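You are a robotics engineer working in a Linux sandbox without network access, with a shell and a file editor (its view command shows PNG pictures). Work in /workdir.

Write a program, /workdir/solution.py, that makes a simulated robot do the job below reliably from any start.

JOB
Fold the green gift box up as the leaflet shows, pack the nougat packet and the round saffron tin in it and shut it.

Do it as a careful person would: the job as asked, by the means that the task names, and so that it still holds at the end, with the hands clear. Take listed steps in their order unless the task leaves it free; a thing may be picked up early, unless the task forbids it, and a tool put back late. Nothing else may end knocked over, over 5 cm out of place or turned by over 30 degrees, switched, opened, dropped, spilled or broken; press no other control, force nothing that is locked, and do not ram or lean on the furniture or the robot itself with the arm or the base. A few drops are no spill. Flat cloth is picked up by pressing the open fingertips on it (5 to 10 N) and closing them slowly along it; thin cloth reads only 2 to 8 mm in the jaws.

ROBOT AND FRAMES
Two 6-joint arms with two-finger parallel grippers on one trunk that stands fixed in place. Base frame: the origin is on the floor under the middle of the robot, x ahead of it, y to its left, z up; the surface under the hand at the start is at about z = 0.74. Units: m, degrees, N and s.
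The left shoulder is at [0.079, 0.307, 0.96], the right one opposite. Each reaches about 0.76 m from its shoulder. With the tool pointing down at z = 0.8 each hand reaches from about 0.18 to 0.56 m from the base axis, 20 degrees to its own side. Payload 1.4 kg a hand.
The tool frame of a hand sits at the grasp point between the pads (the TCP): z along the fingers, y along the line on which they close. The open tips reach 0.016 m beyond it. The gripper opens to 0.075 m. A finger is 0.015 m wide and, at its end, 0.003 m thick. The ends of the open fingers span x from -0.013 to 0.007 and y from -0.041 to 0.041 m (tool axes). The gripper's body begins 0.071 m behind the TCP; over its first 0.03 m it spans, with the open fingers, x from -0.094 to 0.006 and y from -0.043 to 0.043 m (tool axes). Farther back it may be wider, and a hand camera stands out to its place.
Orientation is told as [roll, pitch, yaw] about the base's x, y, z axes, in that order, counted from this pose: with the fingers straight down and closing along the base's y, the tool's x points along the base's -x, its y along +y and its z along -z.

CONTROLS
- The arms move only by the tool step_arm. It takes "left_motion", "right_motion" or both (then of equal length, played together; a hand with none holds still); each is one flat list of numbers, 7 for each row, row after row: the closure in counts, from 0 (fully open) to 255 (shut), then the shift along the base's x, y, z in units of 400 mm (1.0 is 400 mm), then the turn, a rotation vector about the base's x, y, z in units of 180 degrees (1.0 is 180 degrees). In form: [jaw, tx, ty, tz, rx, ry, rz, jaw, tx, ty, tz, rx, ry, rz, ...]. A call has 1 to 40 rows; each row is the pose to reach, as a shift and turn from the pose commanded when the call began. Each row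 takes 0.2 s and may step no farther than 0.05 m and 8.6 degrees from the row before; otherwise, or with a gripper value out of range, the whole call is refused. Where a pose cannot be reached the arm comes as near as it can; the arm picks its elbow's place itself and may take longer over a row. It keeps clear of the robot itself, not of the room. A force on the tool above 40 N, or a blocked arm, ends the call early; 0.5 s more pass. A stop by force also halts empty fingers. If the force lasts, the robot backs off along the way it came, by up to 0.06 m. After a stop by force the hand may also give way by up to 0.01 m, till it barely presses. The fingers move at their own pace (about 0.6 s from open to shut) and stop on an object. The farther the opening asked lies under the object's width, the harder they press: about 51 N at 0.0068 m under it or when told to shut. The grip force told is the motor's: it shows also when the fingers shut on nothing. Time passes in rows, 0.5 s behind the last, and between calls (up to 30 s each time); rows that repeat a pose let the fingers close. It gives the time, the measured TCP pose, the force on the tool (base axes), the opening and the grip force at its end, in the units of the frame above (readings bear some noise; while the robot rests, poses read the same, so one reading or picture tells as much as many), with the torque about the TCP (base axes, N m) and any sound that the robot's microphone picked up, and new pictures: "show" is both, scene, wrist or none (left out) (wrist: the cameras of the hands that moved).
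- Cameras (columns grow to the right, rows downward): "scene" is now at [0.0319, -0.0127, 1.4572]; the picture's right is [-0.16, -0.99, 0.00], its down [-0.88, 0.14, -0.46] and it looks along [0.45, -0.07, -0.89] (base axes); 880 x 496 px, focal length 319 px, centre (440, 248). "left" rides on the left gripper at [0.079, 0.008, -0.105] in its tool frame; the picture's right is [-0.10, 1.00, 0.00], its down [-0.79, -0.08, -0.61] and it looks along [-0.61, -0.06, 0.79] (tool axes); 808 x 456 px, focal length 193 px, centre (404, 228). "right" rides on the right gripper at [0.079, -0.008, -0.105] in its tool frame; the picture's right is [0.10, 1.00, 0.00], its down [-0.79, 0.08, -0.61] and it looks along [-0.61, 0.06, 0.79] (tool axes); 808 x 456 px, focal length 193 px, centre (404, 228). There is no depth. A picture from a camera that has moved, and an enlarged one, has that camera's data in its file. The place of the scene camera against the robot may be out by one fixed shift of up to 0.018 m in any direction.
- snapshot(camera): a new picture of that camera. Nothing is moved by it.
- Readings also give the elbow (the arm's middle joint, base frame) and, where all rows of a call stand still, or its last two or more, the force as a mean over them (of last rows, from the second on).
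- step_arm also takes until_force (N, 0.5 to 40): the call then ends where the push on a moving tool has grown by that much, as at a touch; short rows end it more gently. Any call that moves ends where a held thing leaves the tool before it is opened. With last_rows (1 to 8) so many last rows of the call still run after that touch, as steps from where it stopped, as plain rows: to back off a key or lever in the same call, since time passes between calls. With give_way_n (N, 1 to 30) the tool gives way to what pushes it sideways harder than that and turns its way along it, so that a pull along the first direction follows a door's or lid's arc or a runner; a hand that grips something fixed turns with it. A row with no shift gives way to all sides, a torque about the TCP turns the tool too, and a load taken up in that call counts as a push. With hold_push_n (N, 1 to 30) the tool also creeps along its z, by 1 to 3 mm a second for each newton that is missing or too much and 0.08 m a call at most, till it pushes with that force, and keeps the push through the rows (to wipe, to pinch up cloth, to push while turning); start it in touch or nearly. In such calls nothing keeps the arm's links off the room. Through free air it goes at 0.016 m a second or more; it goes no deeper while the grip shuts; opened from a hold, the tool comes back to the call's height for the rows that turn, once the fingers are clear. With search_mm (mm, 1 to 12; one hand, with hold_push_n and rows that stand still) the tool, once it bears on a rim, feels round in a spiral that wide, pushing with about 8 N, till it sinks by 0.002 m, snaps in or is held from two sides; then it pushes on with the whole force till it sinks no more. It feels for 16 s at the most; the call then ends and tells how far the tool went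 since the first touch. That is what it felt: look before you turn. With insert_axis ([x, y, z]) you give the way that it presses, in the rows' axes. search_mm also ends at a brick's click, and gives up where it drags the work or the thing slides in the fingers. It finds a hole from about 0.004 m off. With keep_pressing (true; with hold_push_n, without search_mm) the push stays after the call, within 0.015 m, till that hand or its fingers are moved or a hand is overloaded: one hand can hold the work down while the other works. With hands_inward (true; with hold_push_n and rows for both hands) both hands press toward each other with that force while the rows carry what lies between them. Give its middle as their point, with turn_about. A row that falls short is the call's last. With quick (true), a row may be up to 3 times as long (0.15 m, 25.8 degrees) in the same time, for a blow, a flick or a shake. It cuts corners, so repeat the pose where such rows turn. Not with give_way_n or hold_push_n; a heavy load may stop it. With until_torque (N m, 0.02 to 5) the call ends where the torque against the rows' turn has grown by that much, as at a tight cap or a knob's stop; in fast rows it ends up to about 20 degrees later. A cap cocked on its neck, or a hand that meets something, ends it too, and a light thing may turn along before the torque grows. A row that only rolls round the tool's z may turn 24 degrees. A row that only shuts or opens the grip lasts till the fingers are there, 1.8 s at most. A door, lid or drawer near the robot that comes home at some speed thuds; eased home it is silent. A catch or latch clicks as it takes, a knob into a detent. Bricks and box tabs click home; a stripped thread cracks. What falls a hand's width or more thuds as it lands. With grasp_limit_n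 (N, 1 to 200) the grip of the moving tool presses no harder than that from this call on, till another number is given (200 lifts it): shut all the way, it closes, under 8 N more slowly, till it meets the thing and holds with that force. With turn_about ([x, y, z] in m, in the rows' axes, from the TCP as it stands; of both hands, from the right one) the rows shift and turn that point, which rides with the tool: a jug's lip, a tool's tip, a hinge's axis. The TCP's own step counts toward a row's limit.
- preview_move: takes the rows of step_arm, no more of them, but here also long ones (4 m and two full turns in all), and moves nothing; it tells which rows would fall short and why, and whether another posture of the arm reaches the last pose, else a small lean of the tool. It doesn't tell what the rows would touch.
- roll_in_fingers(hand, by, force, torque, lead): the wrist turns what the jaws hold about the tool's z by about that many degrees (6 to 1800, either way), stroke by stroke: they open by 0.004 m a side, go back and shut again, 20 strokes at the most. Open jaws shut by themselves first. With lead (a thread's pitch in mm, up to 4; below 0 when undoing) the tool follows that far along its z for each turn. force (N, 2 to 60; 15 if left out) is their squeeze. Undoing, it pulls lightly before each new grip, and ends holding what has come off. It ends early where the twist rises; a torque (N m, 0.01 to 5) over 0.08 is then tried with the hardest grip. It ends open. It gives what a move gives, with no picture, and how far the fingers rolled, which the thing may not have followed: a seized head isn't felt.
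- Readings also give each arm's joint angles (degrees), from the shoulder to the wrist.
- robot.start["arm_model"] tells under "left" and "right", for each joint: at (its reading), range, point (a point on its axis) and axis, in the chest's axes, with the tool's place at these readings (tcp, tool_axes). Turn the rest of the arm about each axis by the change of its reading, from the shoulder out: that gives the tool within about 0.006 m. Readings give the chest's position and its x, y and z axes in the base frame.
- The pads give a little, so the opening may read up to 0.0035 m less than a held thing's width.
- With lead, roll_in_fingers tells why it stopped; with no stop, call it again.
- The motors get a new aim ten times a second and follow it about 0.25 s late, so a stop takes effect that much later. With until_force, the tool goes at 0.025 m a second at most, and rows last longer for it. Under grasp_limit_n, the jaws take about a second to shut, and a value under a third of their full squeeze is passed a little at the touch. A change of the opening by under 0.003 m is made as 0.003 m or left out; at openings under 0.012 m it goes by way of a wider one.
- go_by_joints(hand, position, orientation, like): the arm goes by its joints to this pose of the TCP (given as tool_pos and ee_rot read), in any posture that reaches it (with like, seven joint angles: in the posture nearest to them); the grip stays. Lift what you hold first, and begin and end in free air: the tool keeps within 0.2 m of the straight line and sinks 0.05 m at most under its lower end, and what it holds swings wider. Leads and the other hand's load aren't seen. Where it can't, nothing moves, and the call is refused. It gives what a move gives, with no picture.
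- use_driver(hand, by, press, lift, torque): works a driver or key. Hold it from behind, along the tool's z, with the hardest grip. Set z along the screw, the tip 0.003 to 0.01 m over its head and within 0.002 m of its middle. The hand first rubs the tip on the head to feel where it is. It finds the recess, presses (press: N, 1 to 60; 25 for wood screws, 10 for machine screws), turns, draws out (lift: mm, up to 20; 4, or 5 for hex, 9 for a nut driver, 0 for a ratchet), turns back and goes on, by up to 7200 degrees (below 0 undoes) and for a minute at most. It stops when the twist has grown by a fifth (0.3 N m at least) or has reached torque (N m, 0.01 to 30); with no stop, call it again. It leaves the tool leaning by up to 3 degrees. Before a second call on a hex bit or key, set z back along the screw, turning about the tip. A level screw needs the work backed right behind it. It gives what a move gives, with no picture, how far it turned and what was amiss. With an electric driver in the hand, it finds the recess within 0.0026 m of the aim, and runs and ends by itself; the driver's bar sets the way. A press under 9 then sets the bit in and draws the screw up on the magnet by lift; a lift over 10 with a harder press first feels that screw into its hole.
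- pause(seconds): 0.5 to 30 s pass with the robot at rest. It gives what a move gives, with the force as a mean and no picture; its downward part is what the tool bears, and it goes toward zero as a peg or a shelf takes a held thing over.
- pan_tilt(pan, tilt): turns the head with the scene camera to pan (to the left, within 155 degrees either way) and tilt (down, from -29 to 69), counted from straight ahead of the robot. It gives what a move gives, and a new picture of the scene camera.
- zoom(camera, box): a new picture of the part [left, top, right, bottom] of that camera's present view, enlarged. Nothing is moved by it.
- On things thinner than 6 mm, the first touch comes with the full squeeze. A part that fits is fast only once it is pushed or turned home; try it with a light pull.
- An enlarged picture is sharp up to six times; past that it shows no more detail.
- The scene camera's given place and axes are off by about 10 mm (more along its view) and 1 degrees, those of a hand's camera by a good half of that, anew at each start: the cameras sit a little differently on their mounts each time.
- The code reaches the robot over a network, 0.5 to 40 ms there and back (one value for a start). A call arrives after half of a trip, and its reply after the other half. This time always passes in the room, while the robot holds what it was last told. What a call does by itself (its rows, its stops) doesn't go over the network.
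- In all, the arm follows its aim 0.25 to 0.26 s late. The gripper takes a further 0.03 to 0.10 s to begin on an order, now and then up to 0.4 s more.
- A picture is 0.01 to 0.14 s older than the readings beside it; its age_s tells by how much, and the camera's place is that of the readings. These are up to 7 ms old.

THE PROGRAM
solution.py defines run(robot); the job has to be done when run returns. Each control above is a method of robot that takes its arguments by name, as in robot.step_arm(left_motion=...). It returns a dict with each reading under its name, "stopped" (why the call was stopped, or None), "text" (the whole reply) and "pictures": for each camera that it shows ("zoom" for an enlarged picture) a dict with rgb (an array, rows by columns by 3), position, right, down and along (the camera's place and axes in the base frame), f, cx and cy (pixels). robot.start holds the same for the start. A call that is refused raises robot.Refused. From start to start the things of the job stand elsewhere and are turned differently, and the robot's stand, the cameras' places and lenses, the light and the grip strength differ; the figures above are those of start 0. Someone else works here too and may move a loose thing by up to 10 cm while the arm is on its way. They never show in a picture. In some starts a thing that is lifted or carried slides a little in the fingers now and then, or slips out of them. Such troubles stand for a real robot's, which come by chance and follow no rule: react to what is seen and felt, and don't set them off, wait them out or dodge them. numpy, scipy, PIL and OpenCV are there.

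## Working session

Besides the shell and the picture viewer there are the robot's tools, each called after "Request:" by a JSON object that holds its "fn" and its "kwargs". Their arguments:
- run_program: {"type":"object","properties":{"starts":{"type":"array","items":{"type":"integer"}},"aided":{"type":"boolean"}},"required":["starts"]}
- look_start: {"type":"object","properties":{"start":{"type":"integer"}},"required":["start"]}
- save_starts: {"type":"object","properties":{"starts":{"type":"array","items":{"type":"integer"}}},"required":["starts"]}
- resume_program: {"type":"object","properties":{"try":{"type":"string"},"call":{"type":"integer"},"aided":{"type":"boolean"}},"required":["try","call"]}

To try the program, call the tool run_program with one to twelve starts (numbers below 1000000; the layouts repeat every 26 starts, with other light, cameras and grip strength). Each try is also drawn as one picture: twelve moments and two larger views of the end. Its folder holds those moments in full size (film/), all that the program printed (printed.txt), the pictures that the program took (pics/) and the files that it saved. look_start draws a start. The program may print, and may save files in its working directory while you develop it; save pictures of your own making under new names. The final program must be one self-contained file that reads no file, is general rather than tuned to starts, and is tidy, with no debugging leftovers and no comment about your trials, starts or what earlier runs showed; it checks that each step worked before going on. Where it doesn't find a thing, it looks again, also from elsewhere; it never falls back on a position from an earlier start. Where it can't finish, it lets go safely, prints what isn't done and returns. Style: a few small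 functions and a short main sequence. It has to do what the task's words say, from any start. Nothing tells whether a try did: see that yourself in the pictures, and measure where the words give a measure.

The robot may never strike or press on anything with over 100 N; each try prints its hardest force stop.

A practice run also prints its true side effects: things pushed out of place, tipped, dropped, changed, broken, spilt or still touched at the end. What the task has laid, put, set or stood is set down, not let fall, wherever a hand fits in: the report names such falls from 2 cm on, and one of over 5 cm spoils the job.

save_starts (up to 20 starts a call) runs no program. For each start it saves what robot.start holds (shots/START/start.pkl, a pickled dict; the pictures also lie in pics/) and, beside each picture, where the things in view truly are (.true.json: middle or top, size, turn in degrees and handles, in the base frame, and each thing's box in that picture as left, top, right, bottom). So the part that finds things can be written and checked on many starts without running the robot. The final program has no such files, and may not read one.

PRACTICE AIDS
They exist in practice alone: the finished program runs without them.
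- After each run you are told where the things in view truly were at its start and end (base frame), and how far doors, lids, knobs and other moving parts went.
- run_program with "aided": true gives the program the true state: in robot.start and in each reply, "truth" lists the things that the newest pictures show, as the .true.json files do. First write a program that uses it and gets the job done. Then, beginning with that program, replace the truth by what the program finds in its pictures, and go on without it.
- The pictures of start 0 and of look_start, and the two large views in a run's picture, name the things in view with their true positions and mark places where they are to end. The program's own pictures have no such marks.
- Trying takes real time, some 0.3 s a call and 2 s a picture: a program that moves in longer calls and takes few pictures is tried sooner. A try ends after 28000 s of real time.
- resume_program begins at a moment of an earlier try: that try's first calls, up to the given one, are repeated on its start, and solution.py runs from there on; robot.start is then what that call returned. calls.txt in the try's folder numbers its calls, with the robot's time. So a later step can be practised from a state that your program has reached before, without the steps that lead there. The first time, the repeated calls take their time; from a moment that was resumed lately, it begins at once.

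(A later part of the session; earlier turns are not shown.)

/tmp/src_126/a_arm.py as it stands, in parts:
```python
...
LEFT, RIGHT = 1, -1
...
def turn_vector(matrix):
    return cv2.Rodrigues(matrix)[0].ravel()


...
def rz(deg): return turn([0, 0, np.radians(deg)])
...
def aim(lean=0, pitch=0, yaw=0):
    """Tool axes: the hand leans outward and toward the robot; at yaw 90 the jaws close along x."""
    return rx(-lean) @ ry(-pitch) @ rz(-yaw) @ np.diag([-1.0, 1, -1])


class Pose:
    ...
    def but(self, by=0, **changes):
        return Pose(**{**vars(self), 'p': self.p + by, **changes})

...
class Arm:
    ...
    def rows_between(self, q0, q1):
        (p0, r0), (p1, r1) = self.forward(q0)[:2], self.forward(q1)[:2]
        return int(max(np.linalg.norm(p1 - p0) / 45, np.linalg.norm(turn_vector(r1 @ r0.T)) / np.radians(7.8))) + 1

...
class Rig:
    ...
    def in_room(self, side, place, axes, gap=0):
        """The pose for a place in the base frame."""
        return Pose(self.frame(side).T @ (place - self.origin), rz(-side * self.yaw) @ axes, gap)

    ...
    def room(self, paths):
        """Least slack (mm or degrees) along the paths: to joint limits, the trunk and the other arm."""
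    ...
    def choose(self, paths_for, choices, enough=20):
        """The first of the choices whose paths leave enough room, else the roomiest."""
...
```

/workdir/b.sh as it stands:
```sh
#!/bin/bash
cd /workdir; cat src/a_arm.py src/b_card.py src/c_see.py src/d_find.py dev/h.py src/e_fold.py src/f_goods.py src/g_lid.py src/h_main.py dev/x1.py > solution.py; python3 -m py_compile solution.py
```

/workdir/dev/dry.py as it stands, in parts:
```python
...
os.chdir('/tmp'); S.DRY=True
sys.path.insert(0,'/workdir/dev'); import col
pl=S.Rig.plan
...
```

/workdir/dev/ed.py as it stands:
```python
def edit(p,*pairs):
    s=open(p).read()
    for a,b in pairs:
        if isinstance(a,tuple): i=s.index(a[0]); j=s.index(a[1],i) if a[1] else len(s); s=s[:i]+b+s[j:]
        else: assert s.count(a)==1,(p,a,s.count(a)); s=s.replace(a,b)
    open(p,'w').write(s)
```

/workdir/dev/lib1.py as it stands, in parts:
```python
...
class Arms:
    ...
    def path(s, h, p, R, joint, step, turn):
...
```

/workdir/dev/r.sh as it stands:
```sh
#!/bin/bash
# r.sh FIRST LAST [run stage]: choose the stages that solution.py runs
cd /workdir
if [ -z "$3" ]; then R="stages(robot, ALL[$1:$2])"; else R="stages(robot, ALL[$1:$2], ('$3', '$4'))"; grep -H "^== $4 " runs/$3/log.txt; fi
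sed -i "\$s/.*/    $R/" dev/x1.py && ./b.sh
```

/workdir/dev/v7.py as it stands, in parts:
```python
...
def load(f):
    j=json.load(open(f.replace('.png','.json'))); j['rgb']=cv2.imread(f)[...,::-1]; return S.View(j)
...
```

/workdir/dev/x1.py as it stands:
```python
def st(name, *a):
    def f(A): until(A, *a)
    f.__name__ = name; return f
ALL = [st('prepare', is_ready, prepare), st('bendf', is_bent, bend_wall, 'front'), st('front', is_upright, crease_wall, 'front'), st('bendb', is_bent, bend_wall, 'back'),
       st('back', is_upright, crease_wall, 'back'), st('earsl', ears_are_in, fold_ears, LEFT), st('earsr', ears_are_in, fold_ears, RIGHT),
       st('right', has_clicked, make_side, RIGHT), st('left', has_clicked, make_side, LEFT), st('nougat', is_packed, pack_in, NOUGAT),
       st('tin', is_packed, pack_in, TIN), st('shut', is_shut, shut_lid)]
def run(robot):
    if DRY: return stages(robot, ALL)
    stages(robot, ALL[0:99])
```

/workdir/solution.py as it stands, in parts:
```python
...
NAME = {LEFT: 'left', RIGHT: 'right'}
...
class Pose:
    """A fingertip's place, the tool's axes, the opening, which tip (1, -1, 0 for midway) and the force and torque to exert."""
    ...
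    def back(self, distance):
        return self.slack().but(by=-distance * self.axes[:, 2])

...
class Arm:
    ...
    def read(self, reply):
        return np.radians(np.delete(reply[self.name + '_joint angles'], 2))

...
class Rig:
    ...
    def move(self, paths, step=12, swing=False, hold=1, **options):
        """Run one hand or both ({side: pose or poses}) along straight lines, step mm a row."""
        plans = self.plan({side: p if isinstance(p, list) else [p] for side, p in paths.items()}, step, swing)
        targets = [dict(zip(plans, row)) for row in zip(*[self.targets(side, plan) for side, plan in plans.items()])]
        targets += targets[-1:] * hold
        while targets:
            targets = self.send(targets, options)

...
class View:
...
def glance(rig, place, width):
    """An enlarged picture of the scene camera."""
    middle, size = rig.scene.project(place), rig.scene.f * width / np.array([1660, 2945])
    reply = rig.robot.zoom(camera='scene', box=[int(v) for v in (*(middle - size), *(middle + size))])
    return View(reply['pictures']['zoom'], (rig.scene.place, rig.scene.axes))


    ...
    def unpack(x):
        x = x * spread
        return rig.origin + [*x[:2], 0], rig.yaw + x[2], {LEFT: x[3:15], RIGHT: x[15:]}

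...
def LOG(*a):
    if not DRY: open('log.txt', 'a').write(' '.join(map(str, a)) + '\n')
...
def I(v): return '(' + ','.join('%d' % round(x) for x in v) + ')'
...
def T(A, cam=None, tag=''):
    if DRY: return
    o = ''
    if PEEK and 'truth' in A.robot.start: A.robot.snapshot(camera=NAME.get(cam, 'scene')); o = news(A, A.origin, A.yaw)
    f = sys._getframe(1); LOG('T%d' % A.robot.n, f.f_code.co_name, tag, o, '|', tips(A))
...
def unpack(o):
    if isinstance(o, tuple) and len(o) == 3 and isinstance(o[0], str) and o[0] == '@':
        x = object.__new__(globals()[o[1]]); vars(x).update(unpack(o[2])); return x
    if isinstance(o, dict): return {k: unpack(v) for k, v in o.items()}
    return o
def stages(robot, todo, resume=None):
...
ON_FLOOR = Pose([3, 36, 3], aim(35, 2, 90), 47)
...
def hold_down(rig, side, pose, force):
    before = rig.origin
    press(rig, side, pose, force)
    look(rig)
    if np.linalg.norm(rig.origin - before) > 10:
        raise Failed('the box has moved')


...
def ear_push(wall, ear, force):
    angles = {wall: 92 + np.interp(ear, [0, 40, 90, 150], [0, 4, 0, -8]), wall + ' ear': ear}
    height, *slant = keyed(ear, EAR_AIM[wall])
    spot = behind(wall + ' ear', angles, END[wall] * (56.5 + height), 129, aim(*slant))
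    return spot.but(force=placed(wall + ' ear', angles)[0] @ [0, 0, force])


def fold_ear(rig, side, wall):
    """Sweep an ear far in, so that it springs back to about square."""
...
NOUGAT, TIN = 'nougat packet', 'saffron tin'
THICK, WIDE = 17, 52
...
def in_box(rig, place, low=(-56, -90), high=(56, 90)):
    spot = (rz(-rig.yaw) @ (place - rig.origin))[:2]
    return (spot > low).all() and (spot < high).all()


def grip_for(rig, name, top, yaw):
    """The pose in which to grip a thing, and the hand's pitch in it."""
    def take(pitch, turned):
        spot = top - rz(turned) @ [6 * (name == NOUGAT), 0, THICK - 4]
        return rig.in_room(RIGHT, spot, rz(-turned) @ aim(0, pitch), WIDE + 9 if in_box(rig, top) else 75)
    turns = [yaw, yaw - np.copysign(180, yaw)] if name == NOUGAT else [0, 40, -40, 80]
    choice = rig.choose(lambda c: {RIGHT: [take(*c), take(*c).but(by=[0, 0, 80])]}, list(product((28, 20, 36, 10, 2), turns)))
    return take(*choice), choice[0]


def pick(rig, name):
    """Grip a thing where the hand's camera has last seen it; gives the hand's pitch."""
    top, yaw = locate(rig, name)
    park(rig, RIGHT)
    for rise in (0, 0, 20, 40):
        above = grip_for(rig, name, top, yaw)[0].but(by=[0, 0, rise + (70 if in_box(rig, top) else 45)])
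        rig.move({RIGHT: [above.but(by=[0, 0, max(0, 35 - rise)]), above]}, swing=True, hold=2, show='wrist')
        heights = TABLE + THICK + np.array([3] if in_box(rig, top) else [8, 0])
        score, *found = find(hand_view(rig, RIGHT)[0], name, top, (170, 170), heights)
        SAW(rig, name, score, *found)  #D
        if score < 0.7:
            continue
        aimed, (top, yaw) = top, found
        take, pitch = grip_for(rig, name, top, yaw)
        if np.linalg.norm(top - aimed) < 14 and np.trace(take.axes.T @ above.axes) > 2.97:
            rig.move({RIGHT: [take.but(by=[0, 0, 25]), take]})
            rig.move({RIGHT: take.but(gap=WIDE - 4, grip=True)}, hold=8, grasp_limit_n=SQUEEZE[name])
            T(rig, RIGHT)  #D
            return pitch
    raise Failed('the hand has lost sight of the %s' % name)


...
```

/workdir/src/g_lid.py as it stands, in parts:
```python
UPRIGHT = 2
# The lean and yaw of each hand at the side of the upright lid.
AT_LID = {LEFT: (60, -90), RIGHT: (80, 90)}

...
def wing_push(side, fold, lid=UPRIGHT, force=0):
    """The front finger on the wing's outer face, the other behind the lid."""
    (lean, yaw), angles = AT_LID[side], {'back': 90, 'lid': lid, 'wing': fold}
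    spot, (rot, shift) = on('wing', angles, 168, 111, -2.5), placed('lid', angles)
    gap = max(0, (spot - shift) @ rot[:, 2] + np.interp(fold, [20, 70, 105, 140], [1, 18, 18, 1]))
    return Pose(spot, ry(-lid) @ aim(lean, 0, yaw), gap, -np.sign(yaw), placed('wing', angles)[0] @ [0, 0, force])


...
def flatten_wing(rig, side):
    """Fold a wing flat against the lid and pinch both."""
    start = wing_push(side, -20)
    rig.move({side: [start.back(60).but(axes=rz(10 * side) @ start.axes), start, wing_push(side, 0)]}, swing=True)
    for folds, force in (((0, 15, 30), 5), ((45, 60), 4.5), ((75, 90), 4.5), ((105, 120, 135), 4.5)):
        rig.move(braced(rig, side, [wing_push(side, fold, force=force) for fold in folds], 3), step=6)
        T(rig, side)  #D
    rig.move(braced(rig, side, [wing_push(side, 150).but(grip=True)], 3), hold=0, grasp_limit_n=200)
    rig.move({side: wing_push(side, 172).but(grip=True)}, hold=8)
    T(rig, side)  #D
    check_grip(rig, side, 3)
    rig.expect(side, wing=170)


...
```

```bash
cd /workdir; cat > /tmp/e1.py <<'EOF'
import sys; sys.path.insert(0,'/workdir/dev')
from ed import edit
edit('/workdir/src/g_lid.py',
 ("# The lean and yaw of each hand at the side of the upright lid.\nAT_LID = {LEFT: (60, -90), RIGHT: (80, 90)}",
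  "# The lean and yaw of each hand at the side of the upright lid, and its turn on the way there.\nAT_LID = {LEFT: (60, -90, 10), RIGHT: (80, 90, 0)}"),
 ("(lean, yaw), angles = AT_LID[side],", "(lean, yaw, _), angles = AT_LID[side],"),
 ("rz(10 * side) @ start.axes", "rz(AT_LID[side][2]) @ start.axes"))
edit('/workdir/src/a_arm.py',
 ("        return int(max(np.linalg.norm(p1 - p0) / 45, np.linalg.norm(turn_vector(r1 @ r0.T)) / np.radians(7.8))) + 1",
  "        turns = np.degrees([np.linalg.norm(turn_vector(r1 @ r0.T)), *np.abs(q1 - q0)])\n        return int(max(np.linalg.norm(p1 - p0) / 45, *turns / 7.8)) + 1"))
edit('/workdir/src/f_goods.py',
 ('''def grip_for(rig, name, top, yaw):
    """The pose in which to grip a thing, and the hand's pitch in it."""
    def take(pitch, turned):
        spot = top - rz(turned) @ [6 * (name == NOUGAT), 0, THICK - 4]
        return rig.in_room(RIGHT, spot, rz(-turned) @ aim(0, pitch), WIDE + 9 if in_box(rig, top) else 75)
    turns = [yaw, yaw - np.copysign(180, yaw)] if name == NOUGAT else [0, 40, -40, 80]
    choice = rig.choose(lambda c: {RIGHT: [take(*c), take(*c).but(by=[0, 0, 80])]}, list(product((28, 20, 36, 10, 2), turns)))
    return take(*choice), choice[0]
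''', '''def grip_for(rig, name, top, yaw, near=None):
    """The pose in which to grip a thing, and the hand's pitch in it; one that is turned like the pose near comes first."""
    def take(pitch, turned):
        spot = top - rz(turned) @ [6 * (name == NOUGAT), 0, THICK - 4]
        return rig.in_room(RIGHT, spot, rz(-turned) @ aim(0, pitch), WIDE + 9 if in_box(rig, top) else 75)

    def paths(choice):
        return {RIGHT: [take(*choice), take(*choice).but(by=[0, 0, 80])]}
    turns = [yaw, yaw - np.copysign(180, yaw)] if name == NOUGAT else [0, 40, -40, 80]
    choices = list(product((28, 20, 36, 10, 2), turns))
    alike = [c for c in choices if near and is_alike(take(*c), near) and rig.room(paths(c)) > 3]
    choice = rig.choose(paths, alike or choices)
    return take(*choice), choice[0]
'''),
 ("def grip_for(", "def is_alike(pose, other):\n    return np.trace(pose.axes.T @ other.axes) > 2.97\n\n\ndef grip_for("),
 ("take, pitch = grip_for(rig, name, top, yaw)\n        if np.linalg.norm(top - aimed) < 14 and np.trace(take.axes.T @ above.axes) > 2.97:",
  "take, pitch = grip_for(rig, name, top, yaw, above)\n        if np.linalg.norm(top - aimed) < 14 and is_alike(take, above):"))
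EOF
python3 /tmp/e1.py; ./b.sh; cat > /tmp/p3.py <<'EOF'
import sys; sys.path.insert(0,'/workdir')
import solution as S, pickle, numpy as np
from solution import *
d = unpack(pickle.load(open('/workdir/runs/132_start4/nougat.pkl','rb')))
A = object.__new__(Rig); d.pop('n'); vars(A).update(d)
park_q=A.arms[RIGHT].wanted
for top in ((332,-260,762),(323,-256,765),(325,-256,765),(322,-255,765)):
    t,p=grip_for(A,TIN,np.array(top,float),0); print(top,p,I(np.degrees(turn_vector(t.axes))), round(A.room({RIGHT:[t,t.but(by=[0,0,80])]})))
EOF
python3 /tmp/p3.py
```

```text
(332, -260, 762) 28 (53,144,-13) 27
(323, -256, 765) 28 (101,120,-25) 104
(325, -256, 765) 28 (53,144,-13) 20
(322, -255, 765) 28 (101,120,-25) 103
```

```bash
cd /workdir; ./b.sh; cat >> solution.py <<'EOF'

def probe(rig):
    side=RIGHT; wall='front'
    hold_down(rig, -side, ON_FLOOR, 16)
    fold_ear(rig, side, 'back')
    path = [ear_push(wall, e, max(0, 0.4 + e / 100)) for e in range(-60, 0, 15)]
    path += [ear_push(wall, e, 0.4 + e / 100) for e in range(0, 76, 15)]
    rig.move({side: Pose([0, 220, 100], aim(45, 10, 20))}, swing=True, hold=0)
    rig.move({side: [path[0].back(65), path[0]]}, swing=True)
    rig.move({side: path[1:]}, step=8, hold=2)
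    for e in range(90,151,15):
        rig.move({side: ear_push(wall, e, 0.4 + e / 100)}, step=8, hold=2)
        T(rig, side, tag=str(e))
        for s in NAME:
            a=rig.arms[s]; LOG('   ', NAME[s], 'q-wanted', np.degrees(a.read(rig.reply)-a.wanted), 'q-sent', np.degrees(a.read(rig.reply)-a.sent), rig.reply[NAME[s]+'_ft_force'])
        if e>=135: glance(rig, rig.origin+[-30,0,100], 500)
def run(robot): stages(robot,[probe],('132_start10','earsl'))
EOF
```

```text
(no output)
```

Request:
{"fn": "resume_program", "kwargs": {"try": "132_start10", "call": 225, "aided": true}}

```text
start 10: the program ran to its end; ended at 609 s after 24 calls; force stops 0; side effects: gift box is still touched; gift box right front ear is still touched; picture: runs/133_start10/film.png
truly, at the start (base frame, m): green gift box middle [0.445, 0.25, 0.741], turned -90.0 degrees; nougat packet middle [0.529, -0.126, 0.756], turned 44.0 degrees; green gift box inside top [0.449, 0.25, 0.743], turned -90.0 degrees; round saffron tin middle [0.593, -0.193, 0.756], turned 44.0 degrees; green gift box front wall middle [0.359, 0.25, 0.741], turned to 0.0 degrees (shut 90.0, open 0.0); green gift box right front ear middle [0.36, 0.135, 0.741], turned to -0.0 degrees (shut 90.0, open 0.0); green gift box right outer wall middle [0.445, 0.127, 0.741], turned to -0.0 degrees (shut 90.0, open 0.0); green gift box right wall top middle [0.445, 0.094, 0.741], turned to 0.0 degrees (shut 90.0, open 0.0); green gift box right inner wall middle [0.445, 0.062, 0.741], turned to 0.0 degrees (shut 90.0, open 0.0); green gift box left front ear middle [0.36, 0.365, 0.741], turned to -0.0 degrees (shut 90.0, open 0.0); green gift box right back ear middle [0.53, 0.135, 0.741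], turned to 0.0 degrees (shut 90.0, open 0.0); green gift box back wall middle [0.531, 0.25, 0.741], turned to -0.0 degrees (shut 90.0, open 0.0); green gift box left outer wall middle [0.445, 0.373, 0.741], turned to -0.0 degrees (shut 90.0, open 0.0); green gift box left wall top middle [0.445, 0.406, 0.741], turned to 0.0 degrees (shut 90.0, open 0.0); green gift box left back ear middle [0.53, 0.365, 0.741], turned to 0.0 degrees (shut 90.0, open 0.0); green gift box left inner wall middle [0.445, 0.438, 0.741], turned to 0.0 degrees (shut 90.0, open 0.0)
truly, at the end (base frame, m): green gift box middle [0.386, 0.131, 0.741], turned -88.0 degrees; nougat packet middle [0.529, -0.126, 0.756], turned 44.0 degrees; green gift box inside top [0.39, 0.131, 0.743], turned -88.0 degrees; round saffron tin middle [0.593, -0.193, 0.756], turned 44.0 degrees; green gift box right front ear middle [0.337, 0.062, 0.771], turned to 153.3 degrees (shut 90.0, open 0.0); green gift box left front ear middle [0.346, 0.223, 0.774], turned to 82.1 degrees (shut 90.0, open 0.0); green gift box left back ear middle [0.423, 0.226, 0.775], turned to 82.3 degrees (shut 90.0, open 0.0); green gift box front wall middle [0.324, 0.129, 0.77], turned to 80.0 degrees (shut 90.0, open 0.0); green gift box left outer wall middle [0.382, 0.254, 0.742], turned to 0.0 degrees (shut 90.0, open 0.0); green gift box back wall middle [0.45, 0.133, 0.77], turned to 74.9 degrees (shut 90.0, open 0.0); green gift box right outer wall middle [0.389, 0.008, 0.742], turned to 0.1 degrees (shut 90.0, open 0.0); green gift box right back ear middle [0.428, 0.04, 0.775], turned to 83.2 degrees (shut 90.0, open 0.0); green gift box right wall top middle [0.39, -0.025, 0.742], turned to 1.1 degrees (shut 90.0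, open 0.0); green gift box left wall top middle [0.381, 0.287, 0.742], turned to 1.1 degrees (shut 90.0, open 0.0); green gift box right inner wall middle [0.391, -0.057, 0.742], turned to 0.1 degrees (shut 90.0, open 0.0); green gift box lid middle [0.488, 0.134, 0.844], turned to -19.0 degrees (shut 90.0, open 0.0)
truly, parts that move: green gift box front wall turns from 90 (shut) to 0 (open) degrees: 0 at the start, 0 to 155.9 on the way, 80 at the end; green gift box right front ear turns from 90 (shut) to 0 (open) degrees: -0 at the start, -61.8 to 153.3 on the way, 153.3 at the end; green gift box right outer wall turns from 90 (shut) to 0 (open) degrees: -0 at the start, -0 to 0.5 on the way, 0.1 at the end; green gift box right wall top turns from 90 (shut) to 0 (open) degrees: 0 at the start, -0.1 to 1.3 on the way, 1.1 at the end; green gift box right inner wall turns from 90 (shut) to 0 (open) degrees: 0 at the start, 0 to 0.1 on the way, 0.1 at the end; green gift box left front ear turns from 90 (shut) to 0 (open) degrees: -0 at the start, -61.8 to 157.2 on the way, 82.1 at the end; green gift box right back ear turns from 90 (shut) to 0 (open) degrees: 0 at the start, -78.3 to 159.7 on the way, 83.2 at the end; green gift box back wall turns from 90 (shut) to 0 (open) degrees: -0 at the start, -0 to 162.4 on the way, 74.9 at the end
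done
```

```bash
cd /workdir; cat runs/133_start10/log.txt
```

```text
L226 stages n328 moved(0,0)-0 Lbe=82 Lfe=82 Rbe=-44 Rfe=-32[-42] Rwg=-4 box(2,4,0)1 | 
L228 hold_down n271 moved(0,0)0 BW=82 FW=80 LID=-19 Rfe=-32[-42] box(2,3,0)1 | l(-5,2,1) w47 F13
T232 fold_ear  BW=75 Rbe=160 box(2,3,0)1 | l(-5,3,1) w47 F13 r(7,-3,8) w0 F5
T239 probe 90 FW=90 Rbe=83 Rfe=96 box(2,3,0)1 | l(-5,2,1) w47 F14 r(1,-3,2) w0 F4
    left q-wanted [-0.3 -0.5  0.4  1.2 -0.3 -0.2] q-sent [-0.1 -3.1 -2.3 -2.7 -4.5  0.4] [2.6, 0.2, 13.7]
    right q-wanted [ 0.2 -0.1  0.1 -0.7 -0.1 -0.2] q-sent [-0.4 -1.2  1.  -0.5  1.5  0.4] [-2.0, -2.8, 1.0]
T241 probe 105 Rfe=109 box(2,3,0)1 | l(-5,2,1) w47 F14 r(-1,-4,3) w0 F3
    left q-wanted [-0.3 -0.5  0.4  1.2 -0.3 -0.2] q-sent [-0.1 -3.1 -2.3 -2.7 -4.5  0.4] [2.4, -0.1, 13.3]
    right q-wanted [ 0.2 -0.2  0.2 -0.8 -0.6 -0.2] q-sent [-0.5 -1.3  1.1 -0.9  1.4  0.3] [-1.4, -2.1, 1.5]
T243 probe 120 FW=84 Rfe=121 box(2,3,0)1 | l(-5,2,1) w47 F14 r(1,-5,4) w0 F2
    left q-wanted [-0.3 -0.5  0.4  1.2 -0.3 -0.2] q-sent [-0.1 -3.1 -2.3 -2.7 -4.5  0.4] [2.3, -0.3, 13.7]
    right q-wanted [ 0.2 -0.3  0.2 -1.2 -0.7  0.1] q-sent [-0.6 -1.6  1.  -1.7  1.6  0.5] [-0.4, -1.8, 1.2]
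T245 probe 135 Rfe=136 box(2,3,0)1 | l(-5,2,1) w47 F14 r(-2,-5,2) w0 F4
    left q-wanted [-0.3 -0.5  0.4  1.2 -0.3 -0.2] q-sent [-0.1 -3.1 -2.3 -2.7 -4.5  0.4] [2.9, -0.1, 13.4]
    right q-wanted [ 0.3 -0.2  0.4 -0.9 -1.  -0.1] q-sent [-0.6 -1.6  1.1 -1.8 -0.3  0.3] [-1.3, -3.1, 1.4]
T248 probe 150 FW=80 Rfe=153 box(2,3,0)1 | l(-5,2,1) w47 F13 r(-7,-3,0) w0 F3
    left q-wanted [-0.3 -0.5  0.4  1.1 -0.3 -0.2] q-sent [-0.1 -3.1 -2.3 -2.8 -4.5  0.4] [1.4, -1.0, 13.2]
    right q-wanted [ 0.5  0.   0.2  0.2 -1.   0.1] q-sent [-0.5 -1.5  0.8 -1.2 -0.2  0.4] [-1.1, -2.5, 1.6]
== probe 249 79s
```

```bash
cd /workdir; cat > /tmp/e1.py <<'EOF'
import sys; sys.path.insert(0,'/workdir/dev')
from ed import edit
edit('/workdir/src/e_fold.py',
 ("    rig.move({side: path[1:]}, step=8, hold=2)\n    T(rig, side)  #D\n    rig.move({side: [ear_push(wall, e, max(0, e - 90)",
  "    rig.move({side: path[1:-3]}, step=8)\n    for pose in path[-3:]:\n        rig.move({side: pose}, step=6, hold=2)\n    T(rig, side)  #D\n    rig.move({side: [ear_push(wall, e, max(0, e - 90)"))
EOF
python3 /tmp/e1.py; grep -n 'TROUBLE\|RETRY\|force\|stopped' runs/132_start31/log.txt runs/132_start18/log.txt runs/132_start34/log.txt runs/132_start41/log.txt runs/132_start47/log.txt runs/132_start52/log.txt | grep -v "shut_lid" | cut -c1-230 | head -30; sed -n '/^== prepare/,/^== back/p' runs/132_start31/log.txt | cut -c1-200
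```

```text
runs/132_start31/log.txt:40:  !107 ['stopped in row 3 (left hand): the force on the tool passed its limit at 40 N (the readings are from after the stop); the commanded pose is now the measured on
runs/132_start31/log.txt:41:TROUBLE a move ended early: stopped in row 3 (left hand): the force on the tool passed its limit at 40 N (the readings ['crease_wall:916', 'crease_front:998', 'move:272', 'send:256']
runs/132_start31/log.txt:44:RETRY crease_wall front
runs/132_start34/log.txt:162:  !437 ['stopped in row 4 (right hand): the held thing left the tool; the commanded pose is now the measured one']
runs/132_start41/log.txt:103:  !287 ['stopped in row 5 (right hand): the held thing left the tool; the commanded pose is now the measured one']
runs/132_start41/log.txt:122:  !341 ['stopped in row 8 (left hand): the held thing left the tool; the commanded pose is now the measured one']
runs/132_start41/log.txt:189:  !497 ['stopped in row 2 (right hand): the held thing left the tool; the commanded pose is now the measured one']
runs/132_start47/log.txt:104:  !289 ['stopped in row 9 (right hand): the held thing left the tool; the commanded pose is now the measured one']
runs/132_start47/log.txt:144:  !395 ['stopped in row 4 (right hand): the held thing left the tool; the commanded pose is now the measured one']
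runs/132_start47/log.txt:147:TROUBLE the hand does not hold the saffron tin []
runs/132_start47/log.txt:149:RETRY pack_in saffron tin
runs/132_start52/log.txt:174:  force 463 left (-8,1,34)
== prepare 63 235s
L65 hold_down n322 moved(0,0)-0 box(5,-1,0)-0 | l(-5,0,0) w58 F15
  measured -1 {'front_ear': 0} [None]
T69 pry up Rfe=4 box(5,-1,0)-0 | l(-5,0,0) w58 F16 r(-2,-2,-11) w71 F6
T72 pry top Rfe=8 box(4,1,0)-1 | l(-7,2,0) w58 F16 r(0,-18,-13) w70 F3
T75 get_under low box(4,1,0)-1 | l(-7,2,0) w58 F15 r(-6,7,-2) w44 F11
L77 get_under n271 moved(-1,2)-1 box(5,-1,0)-0 | l(-7,2,0) w58 F17 r(-5,4,-1) w44 F2
T79 get_under in 6.1 Rfe=14 box(5,-1,0)-0 | l(-7,2,0) w58 F16 r(-1,4,-4) w44 F4
T82 bend_wall  Rfe=41 box(5,-1,0)-0 | l(-7,2,0) w58 F16 r(-3,1,0) w2 F5
T84 bend_wall  FW=47 box(6,-1,0)-0 | l(-7,2,0) w58 F16 r(-2,2,2) w2 F5
L96 withdraw n345 moved(0,0)0 FW=15 Rfe=8 box(5,-2,1)-1 | l(0,0,-1) w58 F1
  measured 0 {'front': 14} [14.8]
== bendf 96 319s
L98 hold_down n311 moved(0,0)0 box(6,-2,0)-1 | l(-4,0,1) w70 F15
L101 crease_front n270 moved(1,0)0 FW=101 box(5,-1,0)0 | l(-4,0,0) w70 F15 r(-1,-4,-1) w0 F7
T102 crease_front  box(5,-1,0)0 | l(-4,0,0) w70 F15 r(-1,-4,-1) w0 F7
T104 crease_front  FW=104 box(5,-1,0)0 | l(-4,0,0) w70 F14 r(4,-4,0) w0 F5
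T106 crease_front  FW=116 box(5,-1,1)0 | l(-4,0,1) w70 F14 r(7,-3,-3) w0 F9
  !107 ['stopped in row 3 (left hand): the force on the tool passed its limit at 40 N (the readings are from after the stop); the commanded pose is now the measured on
TROUBLE a move ended early: stopped in row 3 (left hand): the force on the tool passed its limit at 40 N (the readings ['crease_wall:916', 'crease_front:998', 'move:272', 'send:256']
L115 withdraw n333 moved(69,9)11 FW=66[100] box(5,-2,1)0 | l(-3,2,-4) w70 F3
  measured 0 {'front': 68} [66.1]
RETRY crease_wall front
  miss (-10,-3,0) (2,-5,1)
  miss (2,-1,0) (3,-6,1)
  miss (3,-1,1) (3,-6,1)
L123 slide n327 moved(24,3)5 box(5,-1,1)-1 | l(-4,0,-5) w40 F1
  miss (-1,-1,0) (-2,0,0)
  miss (0,-1,0) (5,-1,0)
  miss (1,-1,0) (6,0,0)
  miss (2,-1,0) (6,0,0)
  miss (4,-1,0) (6,0,-1)
L133 slide n277 moved(7,-1)2 box(5,-1,1)-0 | l(-1,1,-3) w40 F2
L135 hold_down n251 moved(0,0)0 box(5,-1,0)-0 | l(-4,3,0) w70 F17
L138 crease_front n251 moved(1,0)0 FW=118[100] box(4,-1,1)-0 | l(-5,3,1) w70 F16 r(15,-2,8) w0 F6
T139 crease_front  box(4,-1,1)-0 | l(-5,3,1) w70 F16 r(15,-2,8) w0 F6
T141 crease_front  FW=134 Rfe=-0 box(4,-1,0)-0 | l(-5,3,0) w70 F16 r(17,0,0) w0 F7
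T143 crease_front  FW=140 Lfe=-9 Rfe=-9 box(4,-1,0)-0 | l(-5,3,0) w70 F17 r(9,1,-1) w0 F11
T145 crease_front  FW=145 Lfe=-23 Rfe=-24 box(4,-1,0)-0 | l(-5,3,0) w70 F16 r(7,2,-3) w0 F12
T147 crease_front  FW=152 Lfe=-45 Rfe=-45 box(4,-1,0)-0 | l(-5,3,0) w70 F16 r(6,2,-6) w0 F16
T149 crease_front  FW=160 Lfe=-76 Rfe=-76 box(4,-1,0)-0 | l(-5,3,0) w70 F15 r(5,3,-8) w0 F17
T151 crease_front  Lfe=-79 Rfe=-79 box(4,-1,0)-0 | l(-5,3,0) w70 F16 r(2,4,-7) w0 F24
T153 crease_front  box(4,-1,0)-0 | l(-4,2,0) w70 F16 r(2,4,-7) w0 F26
L162 withdraw n337 moved(0,0)0 FW=95 Lfe=-44 Rfe=-44 box(4,-1,1)-0 | l(-3,2,-6) w70 F3
  measured 0 {'front': 96} [95.2]
== front 162 486s
L170 withdraw n342 moved(0,1)0 FW=90 box(5,-1,1)-0 | l(-3,1,-2) w31 F3
L172 hold_down n285 moved(0,0)0 box(5,-1,0)-0 | l(-3,1,-2) w31 F3 r(1,5,1) w58 F17
  measured 1 {'back_ear': 0} [None]
T176 pry up Lbe=7 box(5,-1,0)-0 | l(-3,-3,-9) w70 F5 r(0,5,0) w58 F18
T179 pry top Lbe=48 box(5,-3,0)-0 | l(-5,-5,-14) w70 F3 r(-1,6,0) w58 F16
T182 get_under low Lbe=23 box(5,-3,0)-0 | l(-1,4,-1) w43 F9 r(0,7,-1) w58 F16
L184 get_under n281 moved(0,-2)-1 Lbe=23[14] box(5,-2,0)0 | l(-2,2,-2) w44 F5 r(0,7,-1) w58 F18
T186 get_under in 6.6 box(5,-2,0)0 | l(-3,2,-4) w44 F4 r(-1,6,-1) w58 F17
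T189 bend_wall  Lbe=41 box(5,-2,0)-1 | l(-1,-1,0) w2 F2 r(-1,6,-1) w58 F17
T191 bend_wall  BW=47 box(4,-1,0)0 | l(-2,2,-1) w2 F3 r(-1,6,-1) w58 F16
L203 withdraw n168 moved(9,1)2 FW=90[96] Lbe=10 box(-6,-1,12)-0 tilt 12 | l(-4,3,-4) w0 F3
  measured 0 {'back': 0, 'lid': -5} [46.9, None]
  tipped 338 12
== bendb 203 583s
L205 hold_down n304 moved(0,0)-0 BW=12 FW=86[96] box(5,-2,0)0 | l(-8,3,-3) w0 F19
T209 crease_back  BW=85 LID=12 box(5,-2,0)0 | l(-8,2,-3) w0 F19 r(1,2,0) w2 F2
L212 crease_back n260 moved(-1,4)1 Lbe=1 Rwg=-16 box(5,-1,1)0 | l(-3,2,-3) w0 F3 r(-4,2,-3) w2 F5
T214 crease_back  BW=136 box(5,-1,0)0 | l(-4,2,-1) w0 F5 r(-4,2,-3) w2 F3
T216 crease_back  BW=150 LID=-22 Lbe=-33 Rbe=-32 Rwg=-12 box(4,2,0)1 | l(2,3,1) w0 F19 r(0,1,4) w2 F1
T221 crease_back  BW=162 Lbe=-78 Rbe=-78 Rwg=-2 box(4,2,0)1 | l(-2,3,-6) w0 F22 r(2,3,1) w60 F2
L231 withdraw n329 moved(-4,4)3 LID=-19 Lbe=-44 box(5,-2,0)0 | l(0,3,-3) w0 F4
  measured 0 {'back': 93, 'lid': -15} [162.4, -18.8]
== back 231 690s
```

```bash
cd /workdir; dev/r.sh 0 99; timeout 550 python3 dev/dry.py 385,130 2>&1 | tail -30 | cut -c1-170
```

```text
[385.0, 130.0, 740.0]
   bend_wall:885<until:1447 l inner/cam=2@12/13
   press:735<hold_down:741 l front/body=-1@23/33
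   crease_back:957<crease_wall:917 r table/cam=-4@26/38
   crease_back:961<crease_wall:917 r*table/cam=1@4/26
   withdraw:775<until:1451 lJ4=2@3/4
   park:499<withdraw:776 lJ4=3@0/14
   square:1058<make_side:1146 r lid/body=-1@7/8 r wing/body=-1@7/8
   flatten_wing:1334<fold_wings:1357 r wing/body=2@0/1
   flatten_wing:1334<fold_wings:1361 l wing/body=0@0/1
   withdraw:775<until:1451 rJ6=4@3/4
ok
```

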